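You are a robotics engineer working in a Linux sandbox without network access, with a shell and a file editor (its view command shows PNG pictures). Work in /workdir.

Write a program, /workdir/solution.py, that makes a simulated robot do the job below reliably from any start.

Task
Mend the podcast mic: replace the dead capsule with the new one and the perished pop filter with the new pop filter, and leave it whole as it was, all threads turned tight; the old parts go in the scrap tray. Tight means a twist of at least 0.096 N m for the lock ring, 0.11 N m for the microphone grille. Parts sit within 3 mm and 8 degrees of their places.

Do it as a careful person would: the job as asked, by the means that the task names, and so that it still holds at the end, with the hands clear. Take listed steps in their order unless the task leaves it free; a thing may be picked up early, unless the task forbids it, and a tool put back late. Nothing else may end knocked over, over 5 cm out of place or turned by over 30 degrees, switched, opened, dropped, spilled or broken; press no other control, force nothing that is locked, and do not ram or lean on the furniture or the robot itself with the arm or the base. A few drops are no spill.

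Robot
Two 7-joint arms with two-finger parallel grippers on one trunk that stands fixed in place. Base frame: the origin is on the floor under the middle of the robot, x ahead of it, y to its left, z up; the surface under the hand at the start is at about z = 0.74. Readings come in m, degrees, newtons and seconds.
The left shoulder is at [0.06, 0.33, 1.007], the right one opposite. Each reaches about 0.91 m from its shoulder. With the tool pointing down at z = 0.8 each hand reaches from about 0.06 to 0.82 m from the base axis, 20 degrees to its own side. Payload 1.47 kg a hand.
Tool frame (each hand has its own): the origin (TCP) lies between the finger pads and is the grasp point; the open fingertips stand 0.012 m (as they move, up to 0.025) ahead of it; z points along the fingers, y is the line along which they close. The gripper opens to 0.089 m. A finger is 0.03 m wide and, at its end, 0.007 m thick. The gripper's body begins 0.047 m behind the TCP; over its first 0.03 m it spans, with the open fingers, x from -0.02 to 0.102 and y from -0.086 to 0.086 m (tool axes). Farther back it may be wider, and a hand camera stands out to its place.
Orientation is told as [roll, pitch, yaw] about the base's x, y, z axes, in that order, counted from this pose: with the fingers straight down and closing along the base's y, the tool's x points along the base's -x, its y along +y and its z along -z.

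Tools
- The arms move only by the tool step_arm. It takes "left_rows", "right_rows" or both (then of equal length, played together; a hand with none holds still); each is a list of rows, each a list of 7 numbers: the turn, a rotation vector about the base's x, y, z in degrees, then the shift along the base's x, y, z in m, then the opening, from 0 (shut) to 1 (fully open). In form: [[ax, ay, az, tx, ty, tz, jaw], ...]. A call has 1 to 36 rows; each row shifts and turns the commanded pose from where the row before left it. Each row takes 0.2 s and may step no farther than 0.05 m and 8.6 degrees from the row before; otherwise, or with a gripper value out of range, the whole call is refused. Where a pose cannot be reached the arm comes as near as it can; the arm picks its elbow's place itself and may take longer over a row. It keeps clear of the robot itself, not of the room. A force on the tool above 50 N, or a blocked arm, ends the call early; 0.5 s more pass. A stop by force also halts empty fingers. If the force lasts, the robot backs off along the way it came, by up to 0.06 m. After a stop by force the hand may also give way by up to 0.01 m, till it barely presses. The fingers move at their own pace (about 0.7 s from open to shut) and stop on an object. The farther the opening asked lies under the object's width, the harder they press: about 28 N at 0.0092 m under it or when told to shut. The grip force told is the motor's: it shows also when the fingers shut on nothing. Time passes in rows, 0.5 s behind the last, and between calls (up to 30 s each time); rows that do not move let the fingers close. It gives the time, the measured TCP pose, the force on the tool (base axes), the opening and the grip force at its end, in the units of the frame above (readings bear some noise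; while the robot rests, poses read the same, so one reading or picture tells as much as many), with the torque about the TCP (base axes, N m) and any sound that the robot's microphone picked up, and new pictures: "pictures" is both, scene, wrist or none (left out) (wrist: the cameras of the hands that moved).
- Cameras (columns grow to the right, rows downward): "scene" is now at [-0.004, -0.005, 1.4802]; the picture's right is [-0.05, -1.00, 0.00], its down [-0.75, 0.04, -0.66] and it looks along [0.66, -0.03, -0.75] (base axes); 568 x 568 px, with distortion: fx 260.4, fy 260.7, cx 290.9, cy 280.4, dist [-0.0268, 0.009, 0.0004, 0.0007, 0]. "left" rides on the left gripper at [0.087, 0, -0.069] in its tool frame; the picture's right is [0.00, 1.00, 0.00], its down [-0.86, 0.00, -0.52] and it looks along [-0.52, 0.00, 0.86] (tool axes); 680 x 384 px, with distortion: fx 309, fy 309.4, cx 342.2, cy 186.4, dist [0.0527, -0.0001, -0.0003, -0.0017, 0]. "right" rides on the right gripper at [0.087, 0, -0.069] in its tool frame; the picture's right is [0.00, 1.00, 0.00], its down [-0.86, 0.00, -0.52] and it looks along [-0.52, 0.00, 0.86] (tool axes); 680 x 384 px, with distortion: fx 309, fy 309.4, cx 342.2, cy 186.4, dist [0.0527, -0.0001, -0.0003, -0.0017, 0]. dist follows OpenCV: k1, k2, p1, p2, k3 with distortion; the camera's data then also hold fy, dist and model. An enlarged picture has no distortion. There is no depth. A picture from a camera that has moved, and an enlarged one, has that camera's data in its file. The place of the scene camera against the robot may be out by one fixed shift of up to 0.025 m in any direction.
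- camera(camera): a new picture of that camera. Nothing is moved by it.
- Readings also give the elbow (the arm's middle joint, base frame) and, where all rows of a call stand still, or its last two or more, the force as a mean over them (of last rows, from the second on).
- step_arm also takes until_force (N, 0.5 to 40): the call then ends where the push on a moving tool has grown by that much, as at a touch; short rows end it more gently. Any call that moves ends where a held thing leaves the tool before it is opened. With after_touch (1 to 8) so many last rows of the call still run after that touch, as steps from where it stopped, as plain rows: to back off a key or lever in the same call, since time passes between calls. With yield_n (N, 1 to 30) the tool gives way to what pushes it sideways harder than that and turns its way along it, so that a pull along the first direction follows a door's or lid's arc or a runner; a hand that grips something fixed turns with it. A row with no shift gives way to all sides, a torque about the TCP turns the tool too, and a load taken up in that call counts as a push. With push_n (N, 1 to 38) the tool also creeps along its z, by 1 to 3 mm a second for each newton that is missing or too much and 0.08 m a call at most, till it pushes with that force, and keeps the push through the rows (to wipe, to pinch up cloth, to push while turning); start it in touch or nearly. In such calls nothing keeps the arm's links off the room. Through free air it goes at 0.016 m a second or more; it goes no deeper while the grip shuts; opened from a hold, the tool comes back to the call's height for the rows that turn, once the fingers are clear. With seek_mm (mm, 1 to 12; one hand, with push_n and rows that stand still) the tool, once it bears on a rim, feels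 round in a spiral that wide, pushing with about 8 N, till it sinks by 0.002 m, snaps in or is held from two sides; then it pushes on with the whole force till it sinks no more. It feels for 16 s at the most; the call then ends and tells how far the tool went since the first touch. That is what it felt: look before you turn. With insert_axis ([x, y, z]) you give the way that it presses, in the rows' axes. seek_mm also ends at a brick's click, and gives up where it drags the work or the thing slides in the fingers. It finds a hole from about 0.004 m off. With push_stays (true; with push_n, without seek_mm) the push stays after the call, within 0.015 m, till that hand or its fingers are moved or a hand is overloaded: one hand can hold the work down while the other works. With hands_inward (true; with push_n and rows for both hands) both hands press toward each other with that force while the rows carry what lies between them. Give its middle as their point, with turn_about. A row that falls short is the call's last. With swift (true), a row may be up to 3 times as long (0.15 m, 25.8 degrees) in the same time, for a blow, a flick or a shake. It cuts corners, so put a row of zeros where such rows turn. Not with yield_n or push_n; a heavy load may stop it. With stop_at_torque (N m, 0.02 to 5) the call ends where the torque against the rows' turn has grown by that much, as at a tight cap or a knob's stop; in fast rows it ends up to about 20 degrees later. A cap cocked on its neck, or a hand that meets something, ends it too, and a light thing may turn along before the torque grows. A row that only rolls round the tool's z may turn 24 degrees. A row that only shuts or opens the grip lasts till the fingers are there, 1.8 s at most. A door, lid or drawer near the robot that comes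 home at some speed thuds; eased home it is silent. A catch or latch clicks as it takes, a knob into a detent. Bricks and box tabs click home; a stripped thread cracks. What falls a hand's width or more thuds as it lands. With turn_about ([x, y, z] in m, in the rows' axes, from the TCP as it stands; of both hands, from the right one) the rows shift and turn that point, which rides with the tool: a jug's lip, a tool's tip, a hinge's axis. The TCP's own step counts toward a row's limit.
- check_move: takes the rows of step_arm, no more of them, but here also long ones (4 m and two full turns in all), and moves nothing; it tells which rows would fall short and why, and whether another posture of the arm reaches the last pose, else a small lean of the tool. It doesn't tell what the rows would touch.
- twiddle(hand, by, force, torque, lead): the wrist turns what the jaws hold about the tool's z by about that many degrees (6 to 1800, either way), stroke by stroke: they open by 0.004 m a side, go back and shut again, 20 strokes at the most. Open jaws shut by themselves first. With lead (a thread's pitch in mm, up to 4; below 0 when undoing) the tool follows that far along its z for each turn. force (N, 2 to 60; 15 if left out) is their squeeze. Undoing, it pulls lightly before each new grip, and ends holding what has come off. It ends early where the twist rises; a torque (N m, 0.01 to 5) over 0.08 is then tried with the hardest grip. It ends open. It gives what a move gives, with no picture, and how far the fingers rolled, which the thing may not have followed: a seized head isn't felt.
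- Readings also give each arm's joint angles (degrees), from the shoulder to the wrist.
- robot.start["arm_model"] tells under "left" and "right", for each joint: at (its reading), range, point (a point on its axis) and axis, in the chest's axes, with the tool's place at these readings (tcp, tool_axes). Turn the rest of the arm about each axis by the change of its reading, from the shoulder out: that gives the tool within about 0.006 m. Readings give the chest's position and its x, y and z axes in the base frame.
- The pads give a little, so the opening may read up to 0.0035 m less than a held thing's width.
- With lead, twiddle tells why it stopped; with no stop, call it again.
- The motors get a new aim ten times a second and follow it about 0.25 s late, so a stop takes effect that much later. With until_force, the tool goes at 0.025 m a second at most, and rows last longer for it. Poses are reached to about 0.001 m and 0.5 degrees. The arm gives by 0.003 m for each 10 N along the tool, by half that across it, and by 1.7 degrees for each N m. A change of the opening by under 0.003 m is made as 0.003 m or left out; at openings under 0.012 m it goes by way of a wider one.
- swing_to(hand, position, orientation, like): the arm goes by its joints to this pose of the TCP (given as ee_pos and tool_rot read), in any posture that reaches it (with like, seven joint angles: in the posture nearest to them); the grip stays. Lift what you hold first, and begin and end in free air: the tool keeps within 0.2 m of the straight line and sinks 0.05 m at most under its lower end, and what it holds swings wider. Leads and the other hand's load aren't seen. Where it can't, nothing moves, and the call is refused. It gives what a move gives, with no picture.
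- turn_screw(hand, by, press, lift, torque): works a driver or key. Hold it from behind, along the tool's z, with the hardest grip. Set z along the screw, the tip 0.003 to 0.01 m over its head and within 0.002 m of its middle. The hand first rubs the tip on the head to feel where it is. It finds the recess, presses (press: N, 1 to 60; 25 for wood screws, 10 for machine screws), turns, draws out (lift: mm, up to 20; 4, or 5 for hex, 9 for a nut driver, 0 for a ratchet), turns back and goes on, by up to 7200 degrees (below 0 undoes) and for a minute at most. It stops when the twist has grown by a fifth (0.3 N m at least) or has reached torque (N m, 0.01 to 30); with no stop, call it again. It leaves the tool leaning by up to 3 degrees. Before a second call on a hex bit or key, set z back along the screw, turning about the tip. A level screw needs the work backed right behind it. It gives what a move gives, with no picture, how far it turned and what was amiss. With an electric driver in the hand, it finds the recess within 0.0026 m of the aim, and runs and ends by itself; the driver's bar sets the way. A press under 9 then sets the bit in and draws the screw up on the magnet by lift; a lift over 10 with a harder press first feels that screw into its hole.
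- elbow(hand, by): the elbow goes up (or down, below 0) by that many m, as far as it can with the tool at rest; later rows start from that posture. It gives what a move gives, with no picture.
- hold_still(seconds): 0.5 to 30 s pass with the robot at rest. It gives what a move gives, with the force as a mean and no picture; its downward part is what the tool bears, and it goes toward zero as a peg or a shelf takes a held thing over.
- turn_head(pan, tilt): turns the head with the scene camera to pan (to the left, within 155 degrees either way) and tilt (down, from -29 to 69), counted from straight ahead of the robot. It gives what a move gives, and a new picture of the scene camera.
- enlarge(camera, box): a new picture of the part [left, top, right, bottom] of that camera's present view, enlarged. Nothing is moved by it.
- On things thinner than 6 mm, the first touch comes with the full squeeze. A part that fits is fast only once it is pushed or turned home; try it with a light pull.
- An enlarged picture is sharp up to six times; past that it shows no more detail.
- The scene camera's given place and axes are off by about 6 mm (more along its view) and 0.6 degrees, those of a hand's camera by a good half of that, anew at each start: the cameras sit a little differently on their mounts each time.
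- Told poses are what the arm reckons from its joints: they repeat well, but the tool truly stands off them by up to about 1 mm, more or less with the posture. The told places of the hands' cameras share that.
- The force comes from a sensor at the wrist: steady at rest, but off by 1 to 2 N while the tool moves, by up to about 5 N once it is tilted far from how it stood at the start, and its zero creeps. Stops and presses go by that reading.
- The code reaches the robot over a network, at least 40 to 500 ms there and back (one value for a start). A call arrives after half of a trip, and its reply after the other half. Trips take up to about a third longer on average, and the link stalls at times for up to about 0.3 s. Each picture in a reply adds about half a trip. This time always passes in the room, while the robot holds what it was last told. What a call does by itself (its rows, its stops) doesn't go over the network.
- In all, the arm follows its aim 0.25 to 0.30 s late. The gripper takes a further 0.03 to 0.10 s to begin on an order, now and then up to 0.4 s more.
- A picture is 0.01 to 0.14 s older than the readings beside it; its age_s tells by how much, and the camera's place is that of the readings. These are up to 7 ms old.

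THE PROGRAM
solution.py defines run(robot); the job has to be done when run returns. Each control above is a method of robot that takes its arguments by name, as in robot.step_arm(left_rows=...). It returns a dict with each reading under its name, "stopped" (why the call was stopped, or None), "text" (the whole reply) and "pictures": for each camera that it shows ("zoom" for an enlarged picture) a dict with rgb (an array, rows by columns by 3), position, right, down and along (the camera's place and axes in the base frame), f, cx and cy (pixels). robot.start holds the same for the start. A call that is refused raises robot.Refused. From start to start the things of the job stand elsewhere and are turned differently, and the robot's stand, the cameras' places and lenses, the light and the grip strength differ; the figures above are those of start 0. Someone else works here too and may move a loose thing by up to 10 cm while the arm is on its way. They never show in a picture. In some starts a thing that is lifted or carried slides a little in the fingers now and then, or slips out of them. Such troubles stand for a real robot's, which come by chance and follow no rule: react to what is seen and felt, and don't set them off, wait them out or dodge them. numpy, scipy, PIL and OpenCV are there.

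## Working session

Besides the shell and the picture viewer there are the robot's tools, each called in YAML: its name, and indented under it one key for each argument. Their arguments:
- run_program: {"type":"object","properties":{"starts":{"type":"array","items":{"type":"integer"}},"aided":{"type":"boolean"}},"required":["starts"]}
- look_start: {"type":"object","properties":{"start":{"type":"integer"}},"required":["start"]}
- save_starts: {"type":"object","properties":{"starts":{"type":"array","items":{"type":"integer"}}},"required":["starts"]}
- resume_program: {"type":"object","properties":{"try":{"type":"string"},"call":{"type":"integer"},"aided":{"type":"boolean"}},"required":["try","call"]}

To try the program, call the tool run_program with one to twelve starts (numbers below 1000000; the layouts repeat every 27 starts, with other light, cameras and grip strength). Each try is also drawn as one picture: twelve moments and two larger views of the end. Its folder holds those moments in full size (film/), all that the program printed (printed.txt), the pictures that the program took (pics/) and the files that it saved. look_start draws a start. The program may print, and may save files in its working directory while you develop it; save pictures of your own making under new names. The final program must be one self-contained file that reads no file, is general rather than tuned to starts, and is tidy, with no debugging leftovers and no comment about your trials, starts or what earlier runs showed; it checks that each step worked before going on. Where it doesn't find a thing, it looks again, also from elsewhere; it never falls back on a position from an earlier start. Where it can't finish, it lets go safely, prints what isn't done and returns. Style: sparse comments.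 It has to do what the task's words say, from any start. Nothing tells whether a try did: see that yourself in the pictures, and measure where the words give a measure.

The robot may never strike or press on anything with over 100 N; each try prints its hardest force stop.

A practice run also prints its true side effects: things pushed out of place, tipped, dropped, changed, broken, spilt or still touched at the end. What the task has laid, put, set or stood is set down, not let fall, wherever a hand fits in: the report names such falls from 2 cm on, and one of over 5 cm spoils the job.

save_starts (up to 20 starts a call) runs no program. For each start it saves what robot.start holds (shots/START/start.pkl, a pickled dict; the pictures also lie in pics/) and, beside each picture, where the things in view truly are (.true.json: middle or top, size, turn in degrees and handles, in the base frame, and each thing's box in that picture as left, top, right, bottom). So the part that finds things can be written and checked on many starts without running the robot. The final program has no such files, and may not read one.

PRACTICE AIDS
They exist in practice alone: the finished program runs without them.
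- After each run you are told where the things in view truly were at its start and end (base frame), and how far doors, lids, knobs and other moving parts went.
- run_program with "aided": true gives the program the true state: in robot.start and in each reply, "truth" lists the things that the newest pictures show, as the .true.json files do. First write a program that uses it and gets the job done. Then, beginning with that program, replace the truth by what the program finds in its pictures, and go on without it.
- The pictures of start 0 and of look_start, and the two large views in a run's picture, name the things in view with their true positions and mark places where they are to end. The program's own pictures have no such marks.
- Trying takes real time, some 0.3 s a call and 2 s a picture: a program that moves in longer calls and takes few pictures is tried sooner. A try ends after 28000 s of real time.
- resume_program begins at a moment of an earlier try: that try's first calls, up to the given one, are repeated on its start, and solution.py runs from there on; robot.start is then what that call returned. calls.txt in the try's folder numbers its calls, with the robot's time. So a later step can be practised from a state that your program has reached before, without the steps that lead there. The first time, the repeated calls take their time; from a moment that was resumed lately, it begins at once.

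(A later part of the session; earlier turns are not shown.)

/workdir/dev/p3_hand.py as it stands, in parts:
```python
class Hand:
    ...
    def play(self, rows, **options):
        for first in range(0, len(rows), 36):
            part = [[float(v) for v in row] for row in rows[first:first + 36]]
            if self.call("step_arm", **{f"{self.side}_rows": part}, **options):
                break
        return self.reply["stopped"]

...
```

View /workdir/runs/062_start19/film.png

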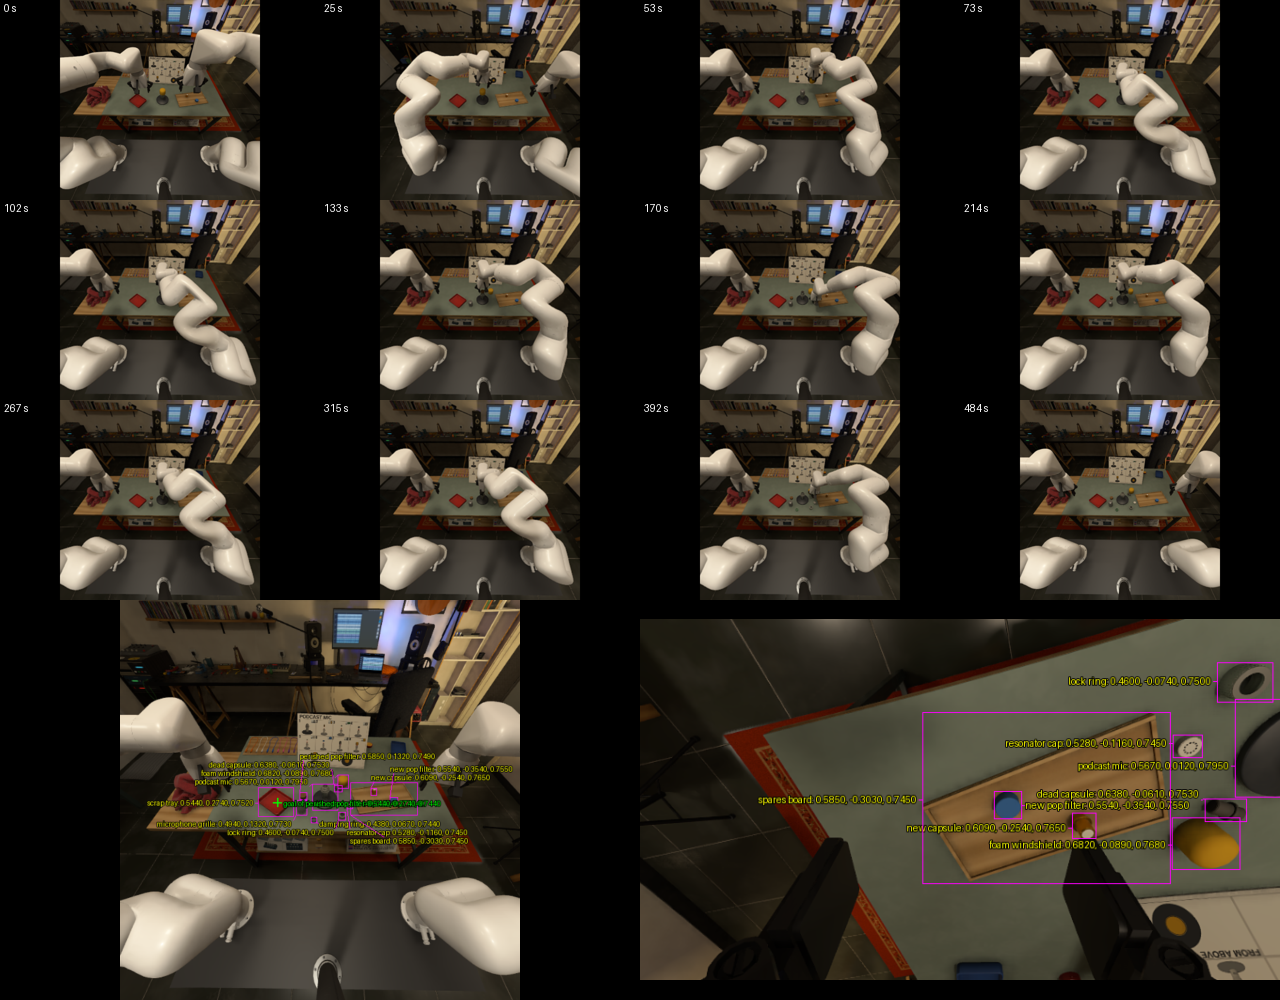

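```bash
cd /workdir/runs; for r in 047_start1 049_start8 049_start12 062_start16; do echo == $r; grep -n -m1 -B6 -A14 -E "raised the .* slipped|gap0.0[0-9]+ g0\.[0-9] .*held thing left" $r/log.txt | grep -v "^[0-9]*.[0-9]* [0-9.]* \(camera\|enlarge\)" | sed 's/ j\[[^]]*\]//; s/step_arm //' | cut -c1-200; done
```

```text
== 047_start1
110-# INSPECT perished pop filter True held [0.0, -0.2, 41.3] err[0.1, 0.4, 17.2] tilt0 q0.61 d[0.1, -0.0, -7.3] t1.4 | col[0.31, -0.14, -1.15, 0.05] n69 True
111-91 164.7 L n2 turn[0.0,0.1,0.0] shift[0.0,0.0,7.2] jaw0.0346 -> p[0.6189,0.0986,0.9302] r[0.0,-0.2,-7.5] F[-0.4,0.1,-0.1] M[-0.01,-0.06,0.01] gap0.0344 g0.1 @move<go<fly<travel<set_down<scrap
112-92 167.3 L n9 turn[0.0,0.0,31.1] shift[-88.0,219.7,0.1] jaw0.0346 -> p[0.5313,0.3185,0.9304] r[0.0,-0.1,23.4] F[0.3,-0.3,0.0] M[0.04,0.04,0.0] gap0.0344 g0.0 @move<go<fly<travel<set_down<scrap
115:# !! inspect raised the perished pop filter slipped out of the fingers
116-95 170.0 L n1 turn[0.0,0.0,0.0] shift[0.0,0.0,0.0] jaw0.0464 -> p[0.5316,0.318,0.9304] r[0.0,-0.1,23.3] F[0.2,-0.2,0.0] M[0.03,0.03,0.01] gap0.0463 g0.0 @jaws<recover<attempt<_attempt<_attempt2
117-96 171.4 L n3 turn[-0.0,0.1,-0.0] shift[0.0,0.0,-16.5] jaw0.0464 -> p[0.5312,0.3176,0.9141] r[0.0,0.0,23.3] F[0.1,-0.2,0.0] M[0.04,-0.01,0.01] gap0.0463 g0.0 @move<recover<attempt<_attempt<_attemp
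118-97 173.9 L n8 turn[0.0,0.0,-30.9] shift[87.8,-220.4,11.1] jaw0.0464 -> p[0.6192,0.0975,0.9248] r[0.3,0.4,-7.3] F[0.0,0.0,-0.1] M[0.01,-0.01,0.01] gap0.0463 g0.1 @move<go<fly<travel<go_over_mic<g
120-# MIC [0.619, 0.0983] true [0.619, 0.098, 0.795] yaw -51.0 q0.34 d[0.2, 0.1, -7.4] t1.5 | q0.89 d[-0.1, 0.3, 0.0] t0.0
122-# ONMIC perished pop filter 0.0001 err[0.0, 0.3, 0.0] tilt0 q0.95 d[0.0, 0.0, -2.9] t0.0 | col[0.35, -0.17, -1.44, 0.04] n72 True
123-100 176.7 L n3 turn[-0.3,-0.3,0.0] shift[-0.2,0.6,0.2] jaw0.0520 -> p[0.619,0.098,0.925] r[-0.2,-0.2,-7.3] F[-0.3,0.1,0.0] M[0.0,-0.06,0.01] gap0.0524 g0.1 @move<go<fly<travel<go_over_mic<g
125-# MIC [0.619, 0.0983] true [0.619, 0.098, 0.795] yaw -51.0 q0.88 d[-0.1, 0.1, 0.0] t0.0
126-102 179.9 L n8 turn[0.1,0.1,-0.0] shift[0.0,0.2,-31.0] jaw0.0520 until_force=6 -> p[0.6192,0.0981,0.8941] r[-0.2,-0.2,-7.3] F[0.0,-0.1,0.4] M[0.01,-0.01,0.01] gap0.0524 g0.1 @move<lower<pull_off<t
127-103 181.8 L n4 turn[0.0,0.0,0.0] shift[0.0,0.0,0.0] jaw0.0200 -> p[0.619,0.0983,0.8946] r[-0.1,-0.2,-7.2] F[-0.3,0.6,1.1] M[0.06,-0.03,0.04] gap0.0328 g24.8 @jaws<pull_off<take_off<attempt<_attemp
128-104 183.6 L n4 turn[0.0,0.0,0.0] shift[0.0,0.0,3.0] jaw0.0200 -> p[0.619,0.0983,0.8979] r[-0.2,-0.3,-7.3] F[0.0,-0.2,-0.2] M[0.04,-0.01,0.01] gap0.0328 g24.9 @move<pull_off<take_off<attempt<_attem
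129-105 185.2 L n1 turn[0.0,0.0,0.0] shift[0.0,0.0,0.0] jaw0.0346 -> p[0.619,0.0983,0.8977] r[-0.2,-0.2,-7.3] F[0.1,-0.4,0.1] M[0.07,0.01,0.02] gap0.0351 g0.7 @jaws<close_on<pull_off<take_off<attempt<
== 049_start8
227-# SIGHT dead capsule True [0.5075, 0.0783, 0.74] err[-1.5, 0.3, -0.1] tilt0 q0.89 d[-0.5, -0.0, 0.0] t0.0
228-184 329.7 L n11 turn[-0.0,-0.0,-0.0] shift[-0.4,0.0,-49.9] jaw0.0436 until_force=5 -> p[0.5078,0.0787,0.7852] r[0.0,0.1,-4.4] F[-0.2,-0.2,0.0] M[0.02,-0.02,0.01] gap0.0432 g0.2 @move<lower<pick<fe
230-# SIGHT dead capsule True [0.5085, 0.0783, 0.74] err[-0.5, 0.3, -0.1] tilt0 q0.85 d[1.0, -0.0, 0.0] t0.0
231-186 332.5 L n1 turn[0.0,0.0,0.0] shift[0.0,0.0,0.0] jaw0.0140 -> p[0.5076,0.0786,0.7853] r[0.0,0.1,-4.5] F[-0.3,-0.2,0.0] M[0.02,-0.03,0.01] gap0.0209 g15.6 @jaws<close_on<pick<fetch<scrap<attempt
232:187 334.0 L n3 turn[0.0,0.0,0.0] shift[0.0,0.0,20.0] jaw0.0140 -> p[0.5071,0.0787,0.8049] r[0.0,0.1,-4.5] F[-0.2,-0.3,-0.1] M[0.04,-0.02,0.0] gap0.0139 g0.1 STOP stopped in row 3 (left hand): the 
233-188 335.2 L n1 turn[0.0,0.0,0.0] shift[0.0,0.0,0.0] jaw0.0259 -> p[0.5072,0.0786,0.805] r[0.0,0.1,-4.5] F[-0.2,-0.3,-0.2] M[0.03,-0.02,0.0] gap0.0261 g0.1 @jaws<recover<attempt<_attempt<_attempt2
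234-189 337.3 L n7 turn[-0.0,-0.1,-0.0] shift[0.0,0.0,82.4] jaw0.0259 -> p[0.5071,0.0789,0.8873] r[0.0,0.1,-4.5] F[-0.2,-0.3,-0.2] M[0.03,-0.02,-0.01] gap0.0261 g0.0 @move<recover<attempt<_attempt<_at
235-190 339.1 L n5 turn[0.0,0.0,-9.8] shift[0.0,0.0,112.7] jaw0.0259 -> p[0.5069,0.0789,0.9999] r[-0.1,0.2,-14.2] F[-0.3,-0.3,-0.1] M[0.04,-0.02,0.01] gap0.0261 g0.1 @move<go<fly<travel<find<fetch
238-# SIGHT dead capsule True [0.5065, 0.0795, 0.74] err[-1.5, 1.5, -0.1] tilt0 q0.87 d[-0.5, 1.5, 0.0] t0.0 | col[0.13, 0.04, -1.05, 0.03] n106 True
239-193 343.4 L n5 turn[0.0,-0.2,10.0] shift[-0.4,0.6,-112.6] jaw0.0436 -> p[0.5064,0.079,0.888] r[0.3,-0.4,-4.1] F[-0.4,-0.3,-0.1] M[0.03,-0.05,0.0] gap0.0441 g0.1 @move<go<fly<travel<pick<fetch
240-194 345.0 L n4 turn[-0.1,0.2,0.0] shift[0.1,0.2,-52.6] jaw0.0436 -> p[0.507,0.0793,0.8345] r[-0.1,0.0,-4.2] F[-0.4,-0.1,-0.1] M[0.0,-0.04,0.01] gap0.0441 g0.2 @move<go<fly<travel<pick<fetch
242-# SIGHT dead capsule True [0.5072, 0.0784, 0.74] err[-0.8, 0.4, -0.1] tilt0 q0.89 d[0.7, -1.1, 0.0] t0.0
243-196 349.3 L n11 turn[0.0,-0.0,0.0] shift[0.5,-1.0,-49.9] jaw0.0436 until_force=5 -> p[0.5071,0.0785,0.7847] r[-0.1,0.0,-4.1] F[-0.2,-0.2,0.1] M[0.03,-0.01,0.01] gap0.0441 g0.1 @move<lower<pick<fet
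245-# SIGHT dead capsule True [0.5075, 0.0785, 0.74] err[-0.5, 0.5, -0.1] tilt0 q0.86 d[0.3, 0.1, 0.0] t0.0
246-198 352.1 L n1 turn[0.0,0.0,0.0] shift[0.0,0.0,0.0] jaw0.0140 -> p[0.5072,0.0782,0.7852] r[-0.1,0.0,-4.2] F[-0.2,-0.1,0.2] M[0.01,-0.02,0.0] gap0.0209 g16.5 @jaws<close_on<pick<fetch<scrap<attempt
== 049_start12
39-31 50.5 R n9 turn[0.0,0.0,180.0] shift[0.0,0.0,0.0] jaw0.0738 -> p[0.4807,-0.0231,0.9548] r[-0.1,0.2,21.3] F[0.0,0.4,0.1] M[-0.06,-0.01,0.0] gap0.0739 g0.0 @move<go<fly<travel<go_over_mic<g
40-32 51.9 R n3 turn[0.0,-0.0,-0.0] shift[-1.1,-0.8,-15.0] jaw0.0738 -> p[0.4796,-0.0235,0.9402] r[0.0,0.2,21.0] F[-0.1,0.4,0.4] M[-0.06,-0.01,0.0] gap0.0739 g0.0 @move<go<fly<travel<go_over_mic<g
42-# MIC [0.4794, -0.0234] true [0.48, -0.022, 0.795] yaw -39.0 q0.90 d[0.4, 0.0, 0.0] t0.0
43-34 56.3 R n15 turn[0.0,-0.0,-0.0] shift[0.1,0.0,-66.0] jaw0.0738 until_force=6 -> p[0.4791,-0.0239,0.874] r[0.0,0.2,21.1] F[0.0,0.1,0.1] M[-0.02,0.01,0.0] gap0.0739 g0.0 @move<lower<pull_off<take_o
44-35 57.5 R n1 turn[0.0,0.0,0.0] shift[0.0,0.0,0.0] jaw0.0554 -> p[0.4791,-0.0234,0.8746] r[-0.1,0.0,21.1] F[-1.1,1.6,0.5] M[0.02,0.02,0.01] gap0.0552 g0.9 @jaws<close_on<pull_off<take_off<attempt<_a
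45:36 58.3 R n10 turn[0.0,0.0,0.0] shift[0.0,0.0,49.0] jaw0.0554 -> p[0.4785,-0.0233,0.8769] r[-0.1,0.0,21.0] F[-1.3,1.5,-0.6] M[-0.03,0.01,0.02] gap0.0552 g0.5 STOP stopped in row 1 (right hand): the
46-37 61.3 R n11 turn[0.1,0.0,0.2] shift[0.9,-0.1,46.1] jaw0.0554 -> p[0.4797,-0.0235,0.9232] r[-0.1,0.0,21.0] F[0.0,0.3,0.0] M[-0.05,0.0,0.0] gap0.0557 g0.6 @move<pull_off<take_off<attempt<_attempt<_
47-38 62.5 R n2 turn[0.0,0.0,0.0] shift[0.0,0.0,15.0] jaw0.0554 -> p[0.4797,-0.0231,0.9381] r[-0.1,-0.1,21.0] F[0.2,-0.1,-0.1] M[0.01,0.03,0.0] gap0.0552 g1.3 @move<go<pull_off<take_off<attempt<_attem
49-# INSPECT foam windshield True held [0.0, 0.1, 34.2] err[-2.3, -1.1, -0.6] tilt1 q0.80 d[3.3, 1.3, 2.2] t7.2 | col[0.34, -0.57, -0.78, 0.04] n138 True
50-40 65.5 R n7 turn[0.0,0.1,1.0] shift[-2.6,143.2,1.2] jaw0.0554 -> p[0.4765,0.1197,0.9388] r[0.0,0.1,22.2] F[0.1,0.3,0.2] M[-0.05,0.0,0.0] gap0.0552 g1.4 @move<go<fly<travel<set_down<park
53-# INSPECT foam windshield True held [0.0, 0.1, 25.6] err[-1.5, -1.3, 7.7] tilt1 q0.68 d[-1.8, -0.7, 17.0] t4.0 | col[0.33, -0.89, -0.56, 0.04] n66 True
54-43 69.2 R n4 turn[0.0,-0.0,-0.0] shift[0.2,0.1,-101.4] jaw0.0554 -> p[0.4774,0.1208,0.8388] r[0.1,0.0,22.3] F[0.3,0.0,-0.1] M[0.01,0.04,0.0] gap0.0552 g0.9 @move<go<set_down<park<g<take_off
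55-44 73.4 R n17 turn[-0.0,-0.0,-0.0] shift[0.0,0.0,-76.3] jaw0.0554 until_force=3 -> p[0.4776,0.12,0.7719] r[0.1,0.1,22.3] F[-0.1,-0.2,0.0] M[0.02,-0.01,0.0] gap0.0552 g0.5 STOP stopped in row 17 (ri
56-45 75.4 R n1 turn[0.0,0.0,0.0] shift[0.0,0.0,0.0] jaw0.0698 -> p[0.4769,0.1201,0.7722] r[0.1,0.1,22.3] F[-0.1,0.1,0.1] M[-0.02,-0.01,0.0] gap0.0693 g0.1 @jaws<set_down<park<g<take_off<attempt
57-46 77.0 R n4 turn[-0.1,-0.1,0.0] shift[0.0,0.0,46.1] jaw0.0698 -> p[0.4773,0.12,0.818] r[0.1,0.0,22.3] F[0.1,0.1,0.2] M[-0.03,0.02,0.0] gap0.0693 g0.1 @move<go<set_down<park<g<take_off
59-# SIGHT foam windshield True [0.4784, 0.12, 0.74] err[-0.6, -1.0, 0.5] tilt0 q0.96 d[0.8, 0.0, 0.0] t0.0
== 062_start16
103-83 145.4 R n8 turn[-0.0,0.0,0.0] shift[0.1,-0.2,-30.9] jaw0.0520 until_force=6 -> p[0.5251,-0.0632,0.8935] r[0.1,0.0,15.0] F[0.2,0.1,0.3] M[0.0,0.03,0.02] gap0.0524 g0.1 @move<lower<pull_off<take_
104-84 147.3 R n4 turn[0.0,0.0,0.0] shift[0.0,0.0,0.0] jaw0.0200 -> p[0.5252,-0.0633,0.8938] r[0.0,-0.1,15.0] F[0.8,-0.4,0.9] M[-0.01,0.02,0.06] gap0.0329 g27.8 @jaws<loosen_filter<pull_off<take_off<a
105-85 148.8 R n4 turn[0.0,0.0,0.0] shift[0.0,0.0,2.0] jaw0.0200 -> p[0.5252,-0.0634,0.8939] r[0.1,-0.2,15.0] F[1.5,0.5,-4.1] M[0.05,-0.05,0.03] gap0.0333 g27.6 @move<loosen_filter<pull_off<take_off<a
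106-86 150.3 R n4 turn[0.0,0.0,0.0] shift[0.0,0.0,2.0] jaw0.0200 -> p[0.525,-0.0634,0.8973] r[0.1,-0.1,15.0] F[0.2,0.1,0.2] M[-0.03,0.03,0.01] gap0.0333 g27.9 @move<loosen_filter<pull_off<take_off<att
107-87 151.7 R n1 turn[0.0,0.0,0.0] shift[0.0,0.0,0.0] jaw0.0346 -> p[0.5249,-0.0634,0.8973] r[0.1,-0.1,14.9] F[-0.1,0.1,0.3] M[-0.02,0.03,0.02] gap0.0359 g3.2 @jaws<close_on<pull_off<take_off<attempt
108-88 153.2 R n4 turn[-0.1,0.1,-0.0] shift[-0.2,0.1,10.6] jaw0.0346 -> p[0.5237,-0.0635,0.9012] r[0.0,0.5,15.0] F[0.5,1.4,-13.0] M[-0.03,0.03,0.0] gap0.0359 g4.4 @move<pull_off<take_off<attempt<_atte
109:89 154.6 R n3 turn[0.1,-0.5,0.0] shift[1.1,0.2,21.9] jaw0.0346 -> p[0.5251,-0.063,0.9305] r[-0.1,-0.4,15.0] F[0.5,0.3,0.1] M[-0.04,0.06,0.01] gap0.034 g0.1 STOP stopped in row 3 (right hand): the 
110-90 155.8 R n3 turn[-0.0,0.4,0.0] shift[-0.3,-0.3,-7.4] jaw0.0346 -> p[0.5251,-0.0635,0.9226] r[0.0,0.1,14.9] F[0.0,0.3,0.3] M[-0.04,0.0,0.01] gap0.034 g0.0 @move<go<pull_off<take_off<attempt<_atte
112-# !! inspect raised the perished pop filter slipped out of the fingers
113-92 157.3 R n1 turn[0.0,0.0,0.0] shift[0.0,0.0,0.0] jaw0.0460 -> p[0.525,-0.0635,0.9229] r[0.0,0.1,14.9] F[0.0,0.3,0.2] M[-0.05,0.0,0.01] gap0.046 g0.0 @jaws<recover<attempt<_attempt<_attempt2
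114-93 158.4 R n2 turn[0.0,-0.1,0.0] shift[0.0,0.0,-8.7] jaw0.0460 -> p[0.5244,-0.063,0.9148] r[0.0,0.1,14.9] F[0.3,0.1,0.2] M[-0.01,0.05,0.01] gap0.046 g0.1 @move<recover<attempt<_attempt<_attempt2
115-94 159.4 R n2 turn[0.0,0.0,-0.1] shift[-0.3,0.2,11.1] jaw0.0460 -> p[0.5239,-0.0634,0.9253] r[0.0,0.1,14.9] F[0.5,-0.1,0.0] M[0.02,0.07,0.01] gap0.046 g0.1 @move<go<fly<travel<go_over_mic<g
117-# MIC [0.5248, -0.0633] true [0.525, -0.063, 0.795] yaw -129.0 q0.36 d[0.5, 0.1, -7.0] t3.0 | q0.92 d[-0.2, -0.0, 0.0] t0.0
119-# ONMIC perished pop filter -0.0 err[-0.2, -0.3, 0.0] tilt0 q0.98 d[-0.0, 0.0, -3.0] t0.0 | col[0.32, -0.27, -0.84, 0.01] n72 True
120-97 161.6 R n3 turn[0.0,-0.1,0.0] shift[0.7,0.1,-0.2] jaw0.0520 -> p[0.5249,-0.0626,0.9255] r[0.0,0.1,14.9] F[0.0,0.1,0.1] M[-0.01,-0.01,0.01] gap0.0521 g0.1 @move<go<fly<travel<go_over_mic<g
122-# MIC [0.5246, -0.0633] true [0.525, -0.063, 0.795] yaw -129.0 q0.93 d[-0.3, -0.2, 0.0] t0.0
123-99 164.2 R n8 turn[0.0,-0.0,0.0] shift[-0.2,-0.3,-31.2] jaw0.0520 until_force=6 -> p[0.5252,-0.064,0.8941] r[-0.1,-0.3,14.9] F[0.4,0.2,0.1] M[-0.02,0.06,0.01] gap0.0521 g0.1 @move<lower<pull_off<t
```

```bash
cd /workdir/runs; awk '/STEP put_on new pop/,/STEP put_on grille/' 062_start16/log.txt | sed 's/ j\[[^]]*\]//; s/step_arm //' | cut -c1-215 | head -50
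```

```text
# ==== STEP put_on new pop filter t 548.4 call 329
329 552.0 R n11 turn[0.0,0.0,-49.7] shift[-43.5,-339.8,-10.0] jaw0.0520 -> p[0.4807,-0.4035,0.9137] r[0.3,-0.1,-34.8] F[0.2,0.0,0.2] M[0.0,0.05,0.03] gap0.0521 g0.2 @move<go<fly<travel<pick<fetch
330 553.4 R n4 turn[-0.0,0.0,-0.0] shift[0.0,0.1,-76.9] jaw0.0520 -> p[0.4813,-0.4031,0.8365] r[0.2,0.0,-34.8] F[0.2,0.2,0.1] M[-0.02,0.03,0.01] gap0.0521 g0.1 @move<go<fly<travel<pick<fetch
331 555.0 R n3 turn[-0.0,0.0,-0.0] shift[0.0,0.0,-11.9] jaw0.0520 until_force=6 -> p[0.4814,-0.4034,0.825] r[0.2,-0.1,-34.8] F[0.1,0.2,0.2] M[-0.02,0.03,0.01] gap0.0521 g0.1 @move<go<fly<travel<pick<fetch
332 555.0 enlarge R box=[214,119,460,258] pic96 @zoom<sight<g<pick<fetch<put_on
# SIGHT new pop filter True upright 0 [0.4813, -0.3992, 0.755] err[0.3, -0.2, 0.0] tilt0 q0.98 d[0.2, 3.6, 0.0] t0.0
333 556.5 R n2 turn[-0.0,0.0,-0.0] shift[0.1,3.7,0.0] jaw0.0520 -> p[0.4817,-0.3987,0.8251] r[0.2,-0.1,-34.8] F[0.3,0.2,0.0] M[-0.02,0.04,0.02] gap0.0521 g0.1 @move<go<fly<travel<pick<fetch
334 557.8 R n3 turn[-0.0,0.0,-0.0] shift[0.0,0.0,0.0] jaw0.0520 until_force=6 -> p[0.4817,-0.3988,0.8251] r[0.2,-0.1,-34.8] F[0.1,0.2,-0.1] M[-0.02,0.01,0.02] gap0.0521 g0.1 @move<go<fly<travel<pick<fetch
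335 560.9 R n12 turn[-0.0,0.0,-0.0] shift[-0.1,-0.1,-50.0] jaw0.0520 until_force=5 -> p[0.4814,-0.3988,0.7752] r[0.2,-0.1,-34.8] F[0.3,0.2,0.3] M[-0.03,0.05,0.02] gap0.0521 g0.1 @move<lower<pick<fetch<put_on<attempt
336 560.9 enlarge R box=[205,181,464,327] pic97 @zoom<sight<g<pick<fetch<put_on
# SIGHT new pop filter True upright 0 [0.481, -0.3985, 0.755] err[0.0, 0.5, 0.0] tilt0 q0.98 d[-0.2, 0.7, 0.0] t0.0
337 562.6 R n1 turn[0.0,0.0,0.0] shift[0.0,0.0,0.0] jaw0.0346 -> p[0.4814,-0.3992,0.7755] r[-0.1,0.3,-34.8] F[-0.8,-0.1,2.9] M[-0.05,0.1,0.01] gap0.0333 g2.0 @jaws<close_on<pick<fetch<put_on<attempt
338 563.6 R n3 turn[0.0,0.0,0.0] shift[0.0,0.0,20.0] jaw0.0346 -> p[0.481,-0.399,0.7886] r[0.0,0.2,-34.8] F[0.2,0.2,0.0] M[-0.02,0.05,0.01] gap0.0329 g0.7 STOP stopped in row 3 (right hand): the held thing left the 
339 564.7 R n2 turn[-0.1,-0.2,-0.0] shift[0.3,-0.2,6.4] jaw0.0346 -> p[0.4809,-0.399,0.795] r[0.0,0.3,-34.8] F[0.1,0.0,0.1] M[0.02,0.02,0.02] gap0.0329 g0.8 @move<go<pick<fetch<put_on<attempt
340 566.4 R n5 turn[-0.1,-0.2,0.0] shift[0.0,0.0,123.4] jaw0.0346 -> p[0.4809,-0.3987,0.9182] r[0.2,-0.2,-34.8] F[0.4,-0.1,0.4] M[0.03,0.05,0.02] gap0.0333 g0.9 @move<go<fly<travel<go_over_mic<g
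341 569.6 R n12 turn[-0.0,0.1,49.7] shift[43.6,335.8,6.7] jaw0.0346 -> p[0.525,-0.0633,0.925] r[0.1,0.1,14.9] F[0.1,0.2,-0.1] M[0.0,0.01,0.02] gap0.0329 g1.3 @move<go<fly<travel<go_over_mic<g
342 569.6 enlarge R box=[161,22,516,223] pic98 @zoom<go_over_mic<g<put_on<attempt<_attempt
# MIC [0.5245, -0.0631] true [0.525, -0.063, 0.795] yaw -129.0 q0.92 d[-0.1, -0.0, 0.0] t0.0
343 569.6 enlarge R box=[172,152,499,336] pic99 @zoom<inspect<g<put_on<attempt<_attempt
# INSPECT new pop filter True held [0.5, 0.0, 29.5] err[-0.6, -0.4, -0.5] tilt0 q0.62 d[-0.2, -0.1, 5.6] t1.2 | col[-0.37, 0.49, -0.68, 0.01] n64 True
344 571.5 R n2 turn[-0.0,-0.0,-0.0] shift[0.4,0.1,0.0] jaw0.0346 -> p[0.525,-0.0634,0.925] r[0.1,0.0,14.9] F[0.1,0.2,0.1] M[-0.01,0.03,0.02] gap0.0329 g0.8 @move<go<insert<put_on<attempt<_attempt
345 575.0 R n18 turn[-0.0,-0.0,0.0] shift[0.0,0.0,-32.5] jaw0.0346 until_force=3 -> p[0.5254,-0.0631,0.9048] r[0.1,0.1,14.9] F[0.1,0.1,0.1] M[0.01,0.02,0.02] gap0.0329 g1.3 STOP stopped in row 15 (right hand): the f
346 576.6 R n8 turn[-0.1,-0.1,0.0] shift[0.0,0.0,-12.3] jaw0.0346 until_force=3 -> p[0.5255,-0.0631,0.9032] r[-0.1,-0.4,14.9] F[0.3,0.1,0.2] M[-0.01,0.05,0.01] gap0.0336 g1.9 STOP stopped in row 4 (right hand): the 
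347 578.1 R n7 turn[-0.0,0.4,0.0] shift[0.0,0.0,-10.7] jaw0.0346 until_force=3 -> p[0.5258,-0.0629,0.9029] r[-0.3,0.2,14.9] F[0.5,0.1,0.0] M[-0.01,0.08,0.03] gap0.0336 g2.5 STOP stopped in row 4 (right hand): the fo
348 579.6 R n7 turn[0.3,-0.1,-0.0] shift[0.0,0.0,-10.4] jaw0.0346 until_force=3 -> p[0.5257,-0.063,0.9023] r[0.1,0.1,14.9] F[0.2,0.2,0.3] M[-0.02,0.05,0.02] gap0.034 g3.4 STOP stopped in row 4 (right hand): the forc
349 579.6 enlarge R box=[172,152,499,336] pic100 @zoom<inspect<g<recover<attempt<_attempt
# INSPECT new pop filter True held [0.5, 0.0, 26.6] err[-0.9, -0.1, -0.3] tilt3 q0.68 d[-0.5, -0.1, 7.9] t3.2 | col[-0.36, 0.5, -0.62, 0.01] n64 True
350 581.3 R n3 turn[-0.1,-0.1,0.0] shift[0.0,0.0,13.3] jaw0.0346 -> p[0.5258,-0.0627,0.9159] r[0.1,0.0,14.9] F[0.4,0.2,-0.1] M[-0.01,0.06,0.01] gap0.0333 g1.3 @move<go<recover<attempt<_attempt<_attempt2
351 583.5 R n7 turn[-0.1,-0.0,3.6] shift[-42.2,134.9,-0.2] jaw0.0346 -> p[0.4831,0.0722,0.916] r[-0.1,0.0,18.3] F[0.5,0.1,-0.2] M[-0.01,0.08,0.02] gap0.0329 g0.9 @move<go<fly<travel<set_down<park
352 583.5 camera R pic101 @look<set_down<park<g<recover<attempt
353 583.5 enlarge R box=[169,155,502,343] pic102 @zoom<inspect<g<set_down<park<g
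# INSPECT new pop filter True held [0.5, 0.0, 26.6] err[-0.4, -0.0, 0.4] tilt2 q0.67 d[-0.5, -0.2, 4.2] t3.0 | col[-0.37, 0.5, -0.62, 0.01] n62 True
354 585.8 R n4 turn[0.0,0.0,0.0] shift[0.2,0.0,-77.1] jaw0.0346 -> p[0.4834,0.0716,0.8387] r[0.0,-0.2,18.8] F[0.3,0.5,0.2] M[-0.05,0.05,0.01] gap0.0329 g1.5 @move<go<set_down<park<g<recover
355 590.1 R n17 turn[-0.0,0.1,-0.0] shift[0.0,0.0,-75.9] jaw0.0346 until_force=3 -> p[0.4836,0.0709,0.7669] r[0.0,-0.2,18.8] F[0.4,0.1,-0.1] M[-0.01,0.07,0.01] gap0.0329 g0.8 STOP stopped in row 17 (right hand): the
356 591.2 R n1 turn[0.0,0.0,0.0] shift[0.0,0.0,0.0] jaw0.0480 -> p[0.4836,0.0723,0.767] r[0.0,-0.2,18.8] F[0.4,0.3,-0.1] M[-0.03,0.07,0.01] gap0.0481 g0.0 @jaws<set_down<park<g<recover<attempt
357 592.6 R n4 turn[-0.1,0.2,0.0] shift[0.0,0.0,50.0] jaw0.0480 -> p[0.4832,0.0717,0.8175] r[0.0,-0.2,18.8] F[0.1,0.4,-0.1] M[-0.05,0.03,0.01] gap0.0481 g0.1 @move<go<set_down<park<g<recover
358 592.6 enlarge R box=[231,131,440,249] pic103 @zoom<sight<g<set_down<park<g
# SIGHT new pop filter True upright 0 [0.483, 0.071, 0.749] err[0.0, -0.0, 0.0] tilt0 q0.99 d[-0.1, 0.3, 0.0] t0.0
359 594.1 R n1 turn[0.0,0.0,0.0] shift[0.0,0.0,0.0] jaw0.0601 -> p[0.4832,0.0717,0.8172] r[0.3,0.3,18.8] F[0.3,0.2,-0.1] M[-0.01,0.05,0.01] gap0.06 g0.1 @jaws<recover<attempt<_attempt<_attempt2
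360 596.6 R n8 turn[-0.0,0.1,0.0] shift[0.0,0.0,96.5] jaw0.0601 -> p[0.4834,0.0716,0.9145] r[0.3,0.2,18.7] F[0.0,0.5,0.1] M[-0.05,0.02,0.02] gap0.06 g0.2 @move<recover<attempt<_attempt<_attempt2
361 597.9 R n3 turn[0.0,0.0,-0.3] shift[-0.3,-0.5,-76.9] jaw0.0520 -> p[0.4829,0.0708,0.8365] r[0.2,0.2,18.3] F[0.1,0.3,0.3] M[-0.03,0.03,0.02] gap0.0521 g0.1 @move<go<fly<travel<pick<fetch
362 599.7 R n3 turn[-0.1,-0.1,0.0] shift[0.1,0.1,-17.8] jaw0.0520 until_force=6 -> p[0.483,0.0715,0.8186] r[0.2,0.2,18.3] F[0.3,0.3,0.0] M[-0.03,0.05,0.01] gap0.0521 g0.1 @move<go<fly<travel<pick<fetch
363 599.7 enlarge R box=[212,121,459,260] pic105 @zoom<sight<g<pick<fetch<put_on
# SIGHT new pop filter True upright 0 [0.4829, 0.071, 0.749] err[-0.1, -0.0, 0.0] tilt0 q0.98 d[-0.1, -0.0, 0.0] t0.0
364 603.0 R n11 turn[-0.0,-0.1,-0.0] shift[-0.1,-0.2,-49.9] jaw0.0520 until_force=5 -> p[0.4831,0.0711,0.7693] r[-0.2,0.4,18.3] F[0.3,0.2,0.0] M[-0.01,0.06,0.02] gap0.0521 g0.1 @move<lower<pick<fetch<put_on<attempt
365 603.0 enlarge R box=[206,180,465,327] pic106 @zoom<sight<g<pick<fetch<put_on
# SIGHT new pop filter True upright 0 [0.4828, 0.0708, 0.749] err[-0.2, -0.2, 0.0] tilt0 q0.99 d[-0.1, -0.2, 0.0] t0.0
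366 604.9 R n1 turn[0.0,0.0,0.0] shift[0.0,0.0,0.0] jaw0.0346 -> p[0.4831,0.071,0.7693] r[-0.2,0.3,18.3] F[0.2,0.4,0.2] M[-0.03,0.05,0.02] gap0.0352 g0.4 @jaws<close_on<pick<fetch<put_on<attempt
367 606.2 R n3 turn[0.0,0.0,0.0] shift[0.0,0.0,20.0] jaw0.0346 -> p[0.4829,0.0713,0.7894] r[-0.2,0.3,18.3] F[0.1,0.0,-0.1] M[0.01,0.03,0.01] gap0.0352 g1.0 @move<go<pick<fetch<put_on<attempt
368 608.0 R n5 turn[0.1,-0.1,-0.0] shift[0.0,0.0,129.1] jaw0.0346 -> p[0.4825,0.0715,0.9184] r[0.0,-0.1,18.2] F[0.2,0.4,0.0] M[-0.05,0.05,0.02] gap0.0352 g0.9 @move<go<fly<travel<go_over_mic<g
```

```bash
cd /workdir/dev; cat /tmp/pk.py | head -60; cat py.sh build.sh exp.sh; cd ../runs; for f in 04[89]*/log.txt 06*/log.txt; do awk '/STEP put_on new pop/,/STEP put_on grille/' $f | grep -E "@jaws<close_on|@move<lower<insert" | sed -E 's/.*F\[([^]]*)\].*gap([0-9.]*) g([0-9.]*).*@(jaws|move).*/\4 \2 g\3 F\1/' | awk '{if($1=="jaws") printf " | close %s %s %s", $2,$3,$4; else printf " ins"}' ; echo " " $f; done
```

```text
import sys,glob,pickle
src=''.join(open('/workdir/dev/%s.py'%f).read() for f in ('p1_base','p2_vision','shapes','p3_hand','p4_job'))
exec(src)
from PIL import Image
def fake(S):
    j=Job.__new__(Job); j.hands=[]
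    for side in SHOULDER:
        h=Hand.__new__(Hand); h.side=side; h.sign=1 if side=='left' else -1; h.load=None; j.hands.append(h)
    j.left,j.right=j.hands; j.parts=parts()
    (j.foam, j.grille, j.old_filter, j.cap, j.lock, j.damper, j.old_capsule, j.new_capsule, j.new_filter) = j.parts
    j.mic=np.array(S['mic']); j.tray=tuple(np.array(v) for v in S['tray']); j.worker=j.left if S['worker']=='left' else j.right
    j.free=np.unpackbits(np.frombuffer(S['free'],np.uint8))[:GRID[...,0].size].reshape(GRID.shape[:2])>0
    j.stack=list(j.parts[6::-1]); return j
ims=[]
for d in sorted(glob.glob('/workdir/runs/04[789]_*/states.pkl'),key=lambda d:int(d.split('start')[1].split('/')[0])):
    if '047_start0' in d: continue
    ST=pickle.load(open(d,'rb')); ks=[k for k in ST if ST[k][0]=='scrap'] or [max(ST)]
    S=ST[ks[0]][2]; j=fake(S)
    im=np.dstack([j.free*np.uint8(90)]*3); im[j.room()>0]=150
    im[(j.worker.spare_reach(grid_at(0.85))<0.01)]//=2
    im=cv2.resize(im,None,fx=2,fy=2,interpolation=cv2.INTER_NEAREST)
    px=lambda xy:(int((xy[1]+0.63)/0.0015),int((xy[0]-0.27)/0.0015))
    out=[]
    for p in j.parts[:7]:
        old=S['parts'][p.name][0]
        if old: cv2.circle(im,px(old[0]),int(p.shape.radius/0.0015),(255,0,0),1)
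        j.stack.remove(p)
        scrap=p in(j.old_filter,j.old_capsule)
        if scrap and j.worker is j.left: continue
        h=j.worker; h.load=p; h.held=Body(p.shape,np.array([0,0,p.hold]),-UP)
        try:
            cell,way=j.way_down(h,j.parking_costs(p,[h,*j.hands*scrap]),TABLE)
        except Trouble as e: out.append('X'); continue
        p.body=Body(p.shape,at(GRID[cell],TABLE)); cv2.circle(im,px(GRID[cell]),int(p.shape.radius/0.0015),(0,255,0),2)
        cv2.putText(im,p.name[0],(px(GRID[cell])[0]-5,px(GRID[cell])[1]+5),0,0.5,(255,255,0),1)
        out.append('%.0f/%.0f'%(100*j.from_edge(GRID[cell]),100*norm(GRID[cell]-j.mic)))
    cv2.circle(im,px(j.mic),44,(0,0,255),2); cv2.putText(im,d.split('/')[3]+' '+j.worker.side,(5,20),0,0.7,(255,255,0),2)
    print(d.split('/')[3],j.worker.side,out); ims.append(im[:, 70:-70])
from off import sheet
sheet(ims,3,w=600)
#!/bin/sh
cd /workdir/dev; PYTHONPATH=.:$PYTHONPATH python3 "$@"
#!/bin/sh
# build.sh [dbg]
cd /workdir/dev; cat p1_base.py p2_vision.py shapes.py p3_hand.py p4_job.py > ../solution.py
[ "$1" = dbg ] && cat debug.py debug2.py >> ../solution.py
python3 -m py_compile ../solution.py && wc -l ../solution.py
#!/bin/sh
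# exp.sh RUN CALL <<EOF defining exp(j) : resume state + experiment instead of the steps
cd /workdir/dev; ./build.sh dbg; ./py.sh res.py $1 $2
cat >> ../solution.py <<'E2'
def shots(j, part, tag):
    """pictures of a part from several sides and heights"""
    hand = max(j.hands, key=lambda h: h.spare_reach(part.body.middle)); m = part.body.middle
    for z, turn, reach in ((1.0, 0, .015), (0.83, 20, .012), (0.83, 110, .012), (0.83, 220, .012)):
        j.travel(hand, hand.within_reach(at(m, z)), hand.yaw_at(m, turn))
        if z > .99: hand.look(); SPY.data[-1]['tag'] = 'wide ' + tag + ' ' + part.name
        hand.zoom(m, max(part.shape.radius, part.shape.height / 2) + reach + 0.008)
        SPY.data[-1].update(tag='shot ' + tag + ' ' + part.name, body=_b2(part.body))
    SPY.note('SHOT', tag, part.name, _truth(part) and [_truth(part)[k] for k in ('centre', 'tilt', 'yaw')])
def _xsteps(j):
    _rsteps(j); exp(j); return []
Job.steps = _xsteps
E2
cat >> ../solution.py; python3 -m py_compile ../solution.py
 | close 0.0343 g0.8 F0.3,-0.3,0.8 ins  048_start0/log.txt
  048_start2/log.txt
 | close 0.0349 g0.2 F0.5,-0.1,0.5 | close 0.0351 g0.2 F-0.2,-0.2,0.1 ins  048_start3/log.txt
 | close 0.0353 g0.2 F0.3,-0.3,0.1 | close 0.0344 g0.6 F0.7,0.1,-0.1 ins ins  048_start4/log.txt
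 | close 0.0352 g0.9 F0.4,-0.3,0.6 ins  048_start5/log.txt
  048_start6/log.txt
 | close 0.0352 g0.0 F0.3,0.1,0.1 | close 0.0352 g0.5 F0.0,0.6,-0.3 ins  049_start10/log.txt
 | close 0.0312 g18.1 F-0.8,-0.4,0.8 ins  049_start11/log.txt
  049_start12/log.txt
 | close 0.035 g0.2 F0.0,0.0,0.0 | close 0.0346 g0.5 F0.0,-0.2,0.4 ins  049_start6/log.txt
 | close 0.0328 g1.0 F-0.4,0.4,0.7 ins ins  049_start7/log.txt
 | close 0.0348 g0.9 F0.7,-0.3,-0.3 ins  049_start8/log.txt
 | close 0.0313 g12.2 F-0.1,0.2,0.0 ins  049_start9/log.txt
  060_start11/log.txt
 | close 0.0343 g0.5 F0.2,0.4,0.3 ins  061_start12/log.txt
 | close 0.0343 g0.7 F-0.1,0.4,1.0 ins  061_start13/log.txt
 | close 0.0354 g0.5 F-0.4,-0.2,0.0 | close 0.0354 g0.2 F-0.2,0.2,0.1 ins  061_start14/log.txt
  061_start15/log.txt
 | close 0.0348 g0.1 F-0.1,0.2,-0.2 | close 0.0315 g17.9 F0.4,-0.5,0.3 ins  062_start15/log.txt
 | close 0.0333 g2.0 F-0.8,-0.1,2.9 ins ins ins ins | close 0.0352 g0.4 F0.2,0.4,0.2 ins  062_start16/log.txt
  062_start17/log.txt
  062_start18/log.txt
  062_start19/log.txt
```

```bash
cd /workdir/runs; for f in 049_start9 062_start15; do echo $f; awk '/STEP put_on new pop/,/STEP put_on grille/' $f/log.txt | grep -v "enlarge\|camera" | tail -18 | sed 's/ j\[[^]]*\]//; s/step_arm //' | cut -c1-215; done
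```

```text
049_start9
321 540.2 R n3 turn[0.0,-0.0,-0.0] shift[0.0,0.0,-12.0] jaw0.0520 until_force=6 -> p[0.6645,-0.3454,0.8247] r[-0.1,0.0,-26.1] F[0.1,0.0,0.0] M[-0.03,0.03,0.0] gap0.0517 g0.0 @move<go<fly<travel<pick<fetch
# SIGHT new pop filter True [0.6552, -0.3494, 0.746] err[-0.8, -0.4, 0.0] tilt0 q0.96 d[-9.0, -4.3, 0.0] t0.0
323 542.1 R n2 turn[0.0,-0.0,-0.0] shift[-9.1,-4.2,0.0] jaw0.0520 -> p[0.6544,-0.349,0.8246] r[-0.1,0.0,-26.1] F[-0.2,0.1,-0.2] M[-0.05,-0.02,0.0] gap0.0517 g0.2 @move<go<pick<fetch<put_on<attempt
324 545.1 R n11 turn[0.0,-0.0,-0.0] shift[0.1,0.0,-49.9] jaw0.0520 until_force=5 -> p[0.6554,-0.3494,0.7748] r[-0.1,0.0,-26.1] F[0.1,0.4,0.0] M[-0.09,0.02,0.0] gap0.0517 g0.1 @move<lower<pick<fetch<put_on<attempt
# SIGHT new pop filter True [0.6551, -0.3494, 0.746] err[-0.9, -0.4, 0.0] tilt0 q0.96 d[-0.1, 0.0, 0.0] t0.0
326 546.9 R n1 turn[0.0,0.0,0.0] shift[0.0,0.0,0.0] jaw0.0346 -> p[0.6555,-0.3494,0.7756] r[-0.1,0.0,-26.1] F[-0.1,0.2,0.0] M[-0.07,0.0,0.01] gap0.0313 g12.2 @jaws<close_on<pick<fetch<put_on<attempt
327 547.8 R n3 turn[0.0,0.0,0.0] shift[0.0,0.0,20.0] jaw0.0346 -> p[0.6554,-0.3481,0.7802] r[0.0,0.0,-26.0] F[-0.1,0.4,-0.1] M[-0.07,-0.01,-0.01] gap0.0354 g2.7 STOP stopped in row 1 (right hand): the held thing lef
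328 549.1 R n3 turn[0.0,0.0,-0.4] shift[-0.2,-1.3,14.8] jaw0.0346 -> p[0.6551,-0.3493,0.795] r[0.0,-0.1,-26.7] F[-0.2,0.4,-0.3] M[-0.09,-0.02,0.0] gap0.0347 g0.8 @move<go<pick<fetch<put_on<attempt
329 550.8 R n5 turn[0.0,0.1,0.0] shift[0.0,0.0,123.5] jaw0.0346 -> p[0.6549,-0.3499,0.9185] r[0.0,-0.1,-26.6] F[-0.4,0.3,-0.6] M[-0.08,-0.05,0.0] gap0.0343 g1.3 @move<go<fly<travel<go_over_mic<g
330 553.6 R n10 turn[0.0,0.0,34.9] shift[-82.0,242.4,6.5] jaw0.0346 -> p[0.5731,-0.1069,0.9254] r[0.0,0.1,8.3] F[-0.2,0.3,-0.2] M[-0.08,-0.03,0.0] gap0.0343 g1.3 @move<go<fly<travel<go_over_mic<g
# MIC [0.5732, -0.1072] true [0.574, -0.108, 0.795] yaw -65.0 q0.91 d[0.4, -0.1, 0.0] t0.0
# INSPECT new pop filter True held [0.3, -0.0, 33.9] err[-1.3, 0.0, 0.5] tilt0 q0.66 d[-0.3, -0.0, 0.7] t1.8 | col[-0.36, 0.49, -0.59, 0.01] n65 True
333 555.7 R n2 turn[0.0,-0.0,0.0] shift[0.5,0.0,0.0] jaw0.0346 -> p[0.5731,-0.1071,0.9253] r[0.0,0.1,8.3] F[-0.1,0.1,-0.2] M[-0.04,-0.02,0.0] gap0.0347 g1.4 @move<go<insert<put_on<attempt<_attempt
334 557.8 R n7 turn[0.0,-0.0,0.0] shift[0.0,0.0,-28.3] jaw0.0346 until_force=3 -> p[0.5742,-0.1074,0.8974] r[0.0,0.0,8.3] F[-0.4,-0.3,2.5] M[-0.12,-0.04,0.0] gap0.0343 g1.3 @move<lower<insert<put_on<attempt<_attempt
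335 559.0 R n1 turn[0.0,0.0,0.0] shift[0.0,0.0,0.0] jaw0.0520 -> p[0.5737,-0.1074,0.8965] r[-0.1,0.0,8.3] F[-0.4,0.2,-0.1] M[-0.07,-0.06,0.0] gap0.0517 g0.1 @jaws<put_on<attempt<_attempt<_attempt2
336 560.1 R n2 turn[0.0,0.0,0.0] shift[-0.3,-0.1,33.1] jaw0.0520 -> p[0.5734,-0.1075,0.9303] r[0.0,0.0,8.3] F[-0.4,0.4,0.0] M[-0.1,-0.05,-0.01] gap0.0517 g0.1 @move<go<put_on<attempt<_attempt<_attempt2
# ONMIC new pop filter 0.0019 err[-0.8, -0.2, 0.0] tilt0 q0.82 d[0.0, -0.2, -1.1] t0.0 | col[-0.4, 0.5, -0.42, 0.01] n72 True
# ==== STEP put_on grille t 560.1 call 338
062_start15
323 673.1 L n4 turn[-0.0,-0.0,-0.0] shift[-0.3,0.0,-77.0] jaw0.0520 -> p[0.5678,-0.0992,0.8372] r[0.1,0.0,-15.2] F[0.5,-0.4,0.3] M[0.08,0.08,-0.02] gap0.0521 g0.0 @move<go<fly<travel<pick<fetch
324 675.2 L n3 turn[-0.0,0.0,-0.0] shift[-0.1,0.1,-18.1] jaw0.0520 until_force=6 -> p[0.5676,-0.0984,0.8188] r[0.1,0.1,-15.3] F[0.4,0.0,-0.1] M[0.02,0.06,0.0] gap0.0521 g0.2 @move<go<fly<travel<pick<fetch
# SIGHT new pop filter True upright 0 [0.5674, -0.0975, 0.749] err[-0.6, 1.5, 0.0] tilt0 q0.96 d[-0.3, 1.3, 0.0] t0.0
326 679.3 L n11 turn[-0.0,-0.0,-0.0] shift[-0.2,1.2,-49.9] jaw0.0520 until_force=5 -> p[0.5674,-0.0979,0.769] r[0.1,0.1,-15.3] F[0.4,-0.2,0.0] M[0.05,0.06,0.01] gap0.0521 g0.0 @move<lower<pick<fetch<put_on<attempt
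# SIGHT new pop filter True upright 0 [0.5677, -0.0981, 0.749] err[-0.3, 0.9, 0.0] tilt0 q0.98 d[0.3, -0.6, 0.0] t0.0
328 681.5 L n1 turn[0.0,0.0,0.0] shift[0.0,0.0,0.0] jaw0.0346 -> p[0.5673,-0.0979,0.7696] r[0.1,0.0,-15.3] F[0.4,-0.5,0.3] M[0.1,0.06,-0.01] gap0.0315 g17.9 @jaws<close_on<pick<fetch<put_on<attempt
329 682.5 L n3 turn[0.0,0.0,0.0] shift[0.0,0.0,20.0] jaw0.0346 -> p[0.5673,-0.098,0.7745] r[0.1,-0.1,-15.2] F[0.3,-0.1,-0.3] M[0.03,0.05,-0.01] gap0.0355 g0.7 STOP stopped in row 1 (left hand): the held thing left t
330 684.3 L n4 turn[-0.1,0.1,0.0] shift[0.1,0.5,14.5] jaw0.0346 -> p[0.568,-0.0977,0.7895] r[0.1,0.0,-15.3] F[0.4,-0.1,-0.2] M[0.04,0.05,-0.01] gap0.0355 g1.1 @move<go<pick<fetch<put_on<attempt
331 686.4 L n5 turn[-0.1,0.0,-0.0] shift[0.0,0.0,129.1] jaw0.0346 -> p[0.5672,-0.0977,0.9179] r[0.1,0.0,-15.3] F[0.4,0.0,-0.1] M[0.02,0.08,0.01] gap0.0355 g0.5 @move<go<fly<travel<go_over_mic<g
332 689.4 L n6 turn[-0.0,0.0,2.2] shift[75.9,117.0,6.8] jaw0.0346 -> p[0.6432,0.019,0.9253] r[-0.1,0.1,-13.3] F[0.5,-0.2,0.0] M[0.06,0.09,-0.01] gap0.0355 g1.3 @move<go<fly<travel<go_over_mic<g
# MIC [0.6434, 0.0193] true [0.643, 0.018, 0.795] yaw -50.0 q0.92 d[-0.3, -0.3, 0.0] t0.0
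# INSPECT new pop filter True held [-0.4, -0.0, 29.6] err[-0.4, 0.9, -0.3] tilt0 q0.89 d[-0.1, 0.0, 4.7] t0.7 | col[-0.36, 0.47, -0.59, 0.02] n65 True
335 692.4 L n2 turn[0.0,-0.0,-0.0] shift[-0.4,0.2,0.0] jaw0.0346 -> p[0.6433,0.0191,0.9252] r[-0.1,0.1,-13.3] F[0.7,-0.3,-0.1] M[0.06,0.11,-0.01] gap0.0355 g0.8 @move<go<insert<put_on<attempt<_attempt
336 697.2 L n18 turn[0.0,-0.0,0.0] shift[0.0,0.0,-32.5] jaw0.0346 until_force=3 -> p[0.643,0.0185,0.8929] r[-0.1,0.1,-13.3] F[0.9,-0.1,0.9] M[0.03,0.12,0.0] gap0.0352 g0.4 @move<lower<insert<put_on<attempt<_attempt
337 698.5 L n1 turn[0.0,0.0,0.0] shift[0.0,0.0,0.0] jaw0.0520 -> p[0.6429,0.0186,0.8925] r[-0.1,0.1,-13.3] F[0.8,-0.1,0.0] M[0.04,0.12,0.0] gap0.0524 g0.0 @jaws<put_on<attempt<_attempt<_attempt2
338 700.9 L n3 turn[0.0,0.0,0.0] shift[0.3,-0.1,37.4] jaw0.0520 -> p[0.644,0.0195,0.9298] r[-0.1,0.1,-13.3] F[0.4,-0.2,-0.2] M[0.05,0.07,0.0] gap0.0524 g0.0 @move<go<put_on<attempt<_attempt<_attempt2
# ONMIC new pop filter -0.0 err[-0.6, 1.3, 0.0] tilt0 q0.86 d[-0.1, -0.4, -3.0] t0.0 | col[-0.4, 0.48, -0.47, 0.01] n69 True
# ==== STEP put_on grille t 700.9 call 340
```

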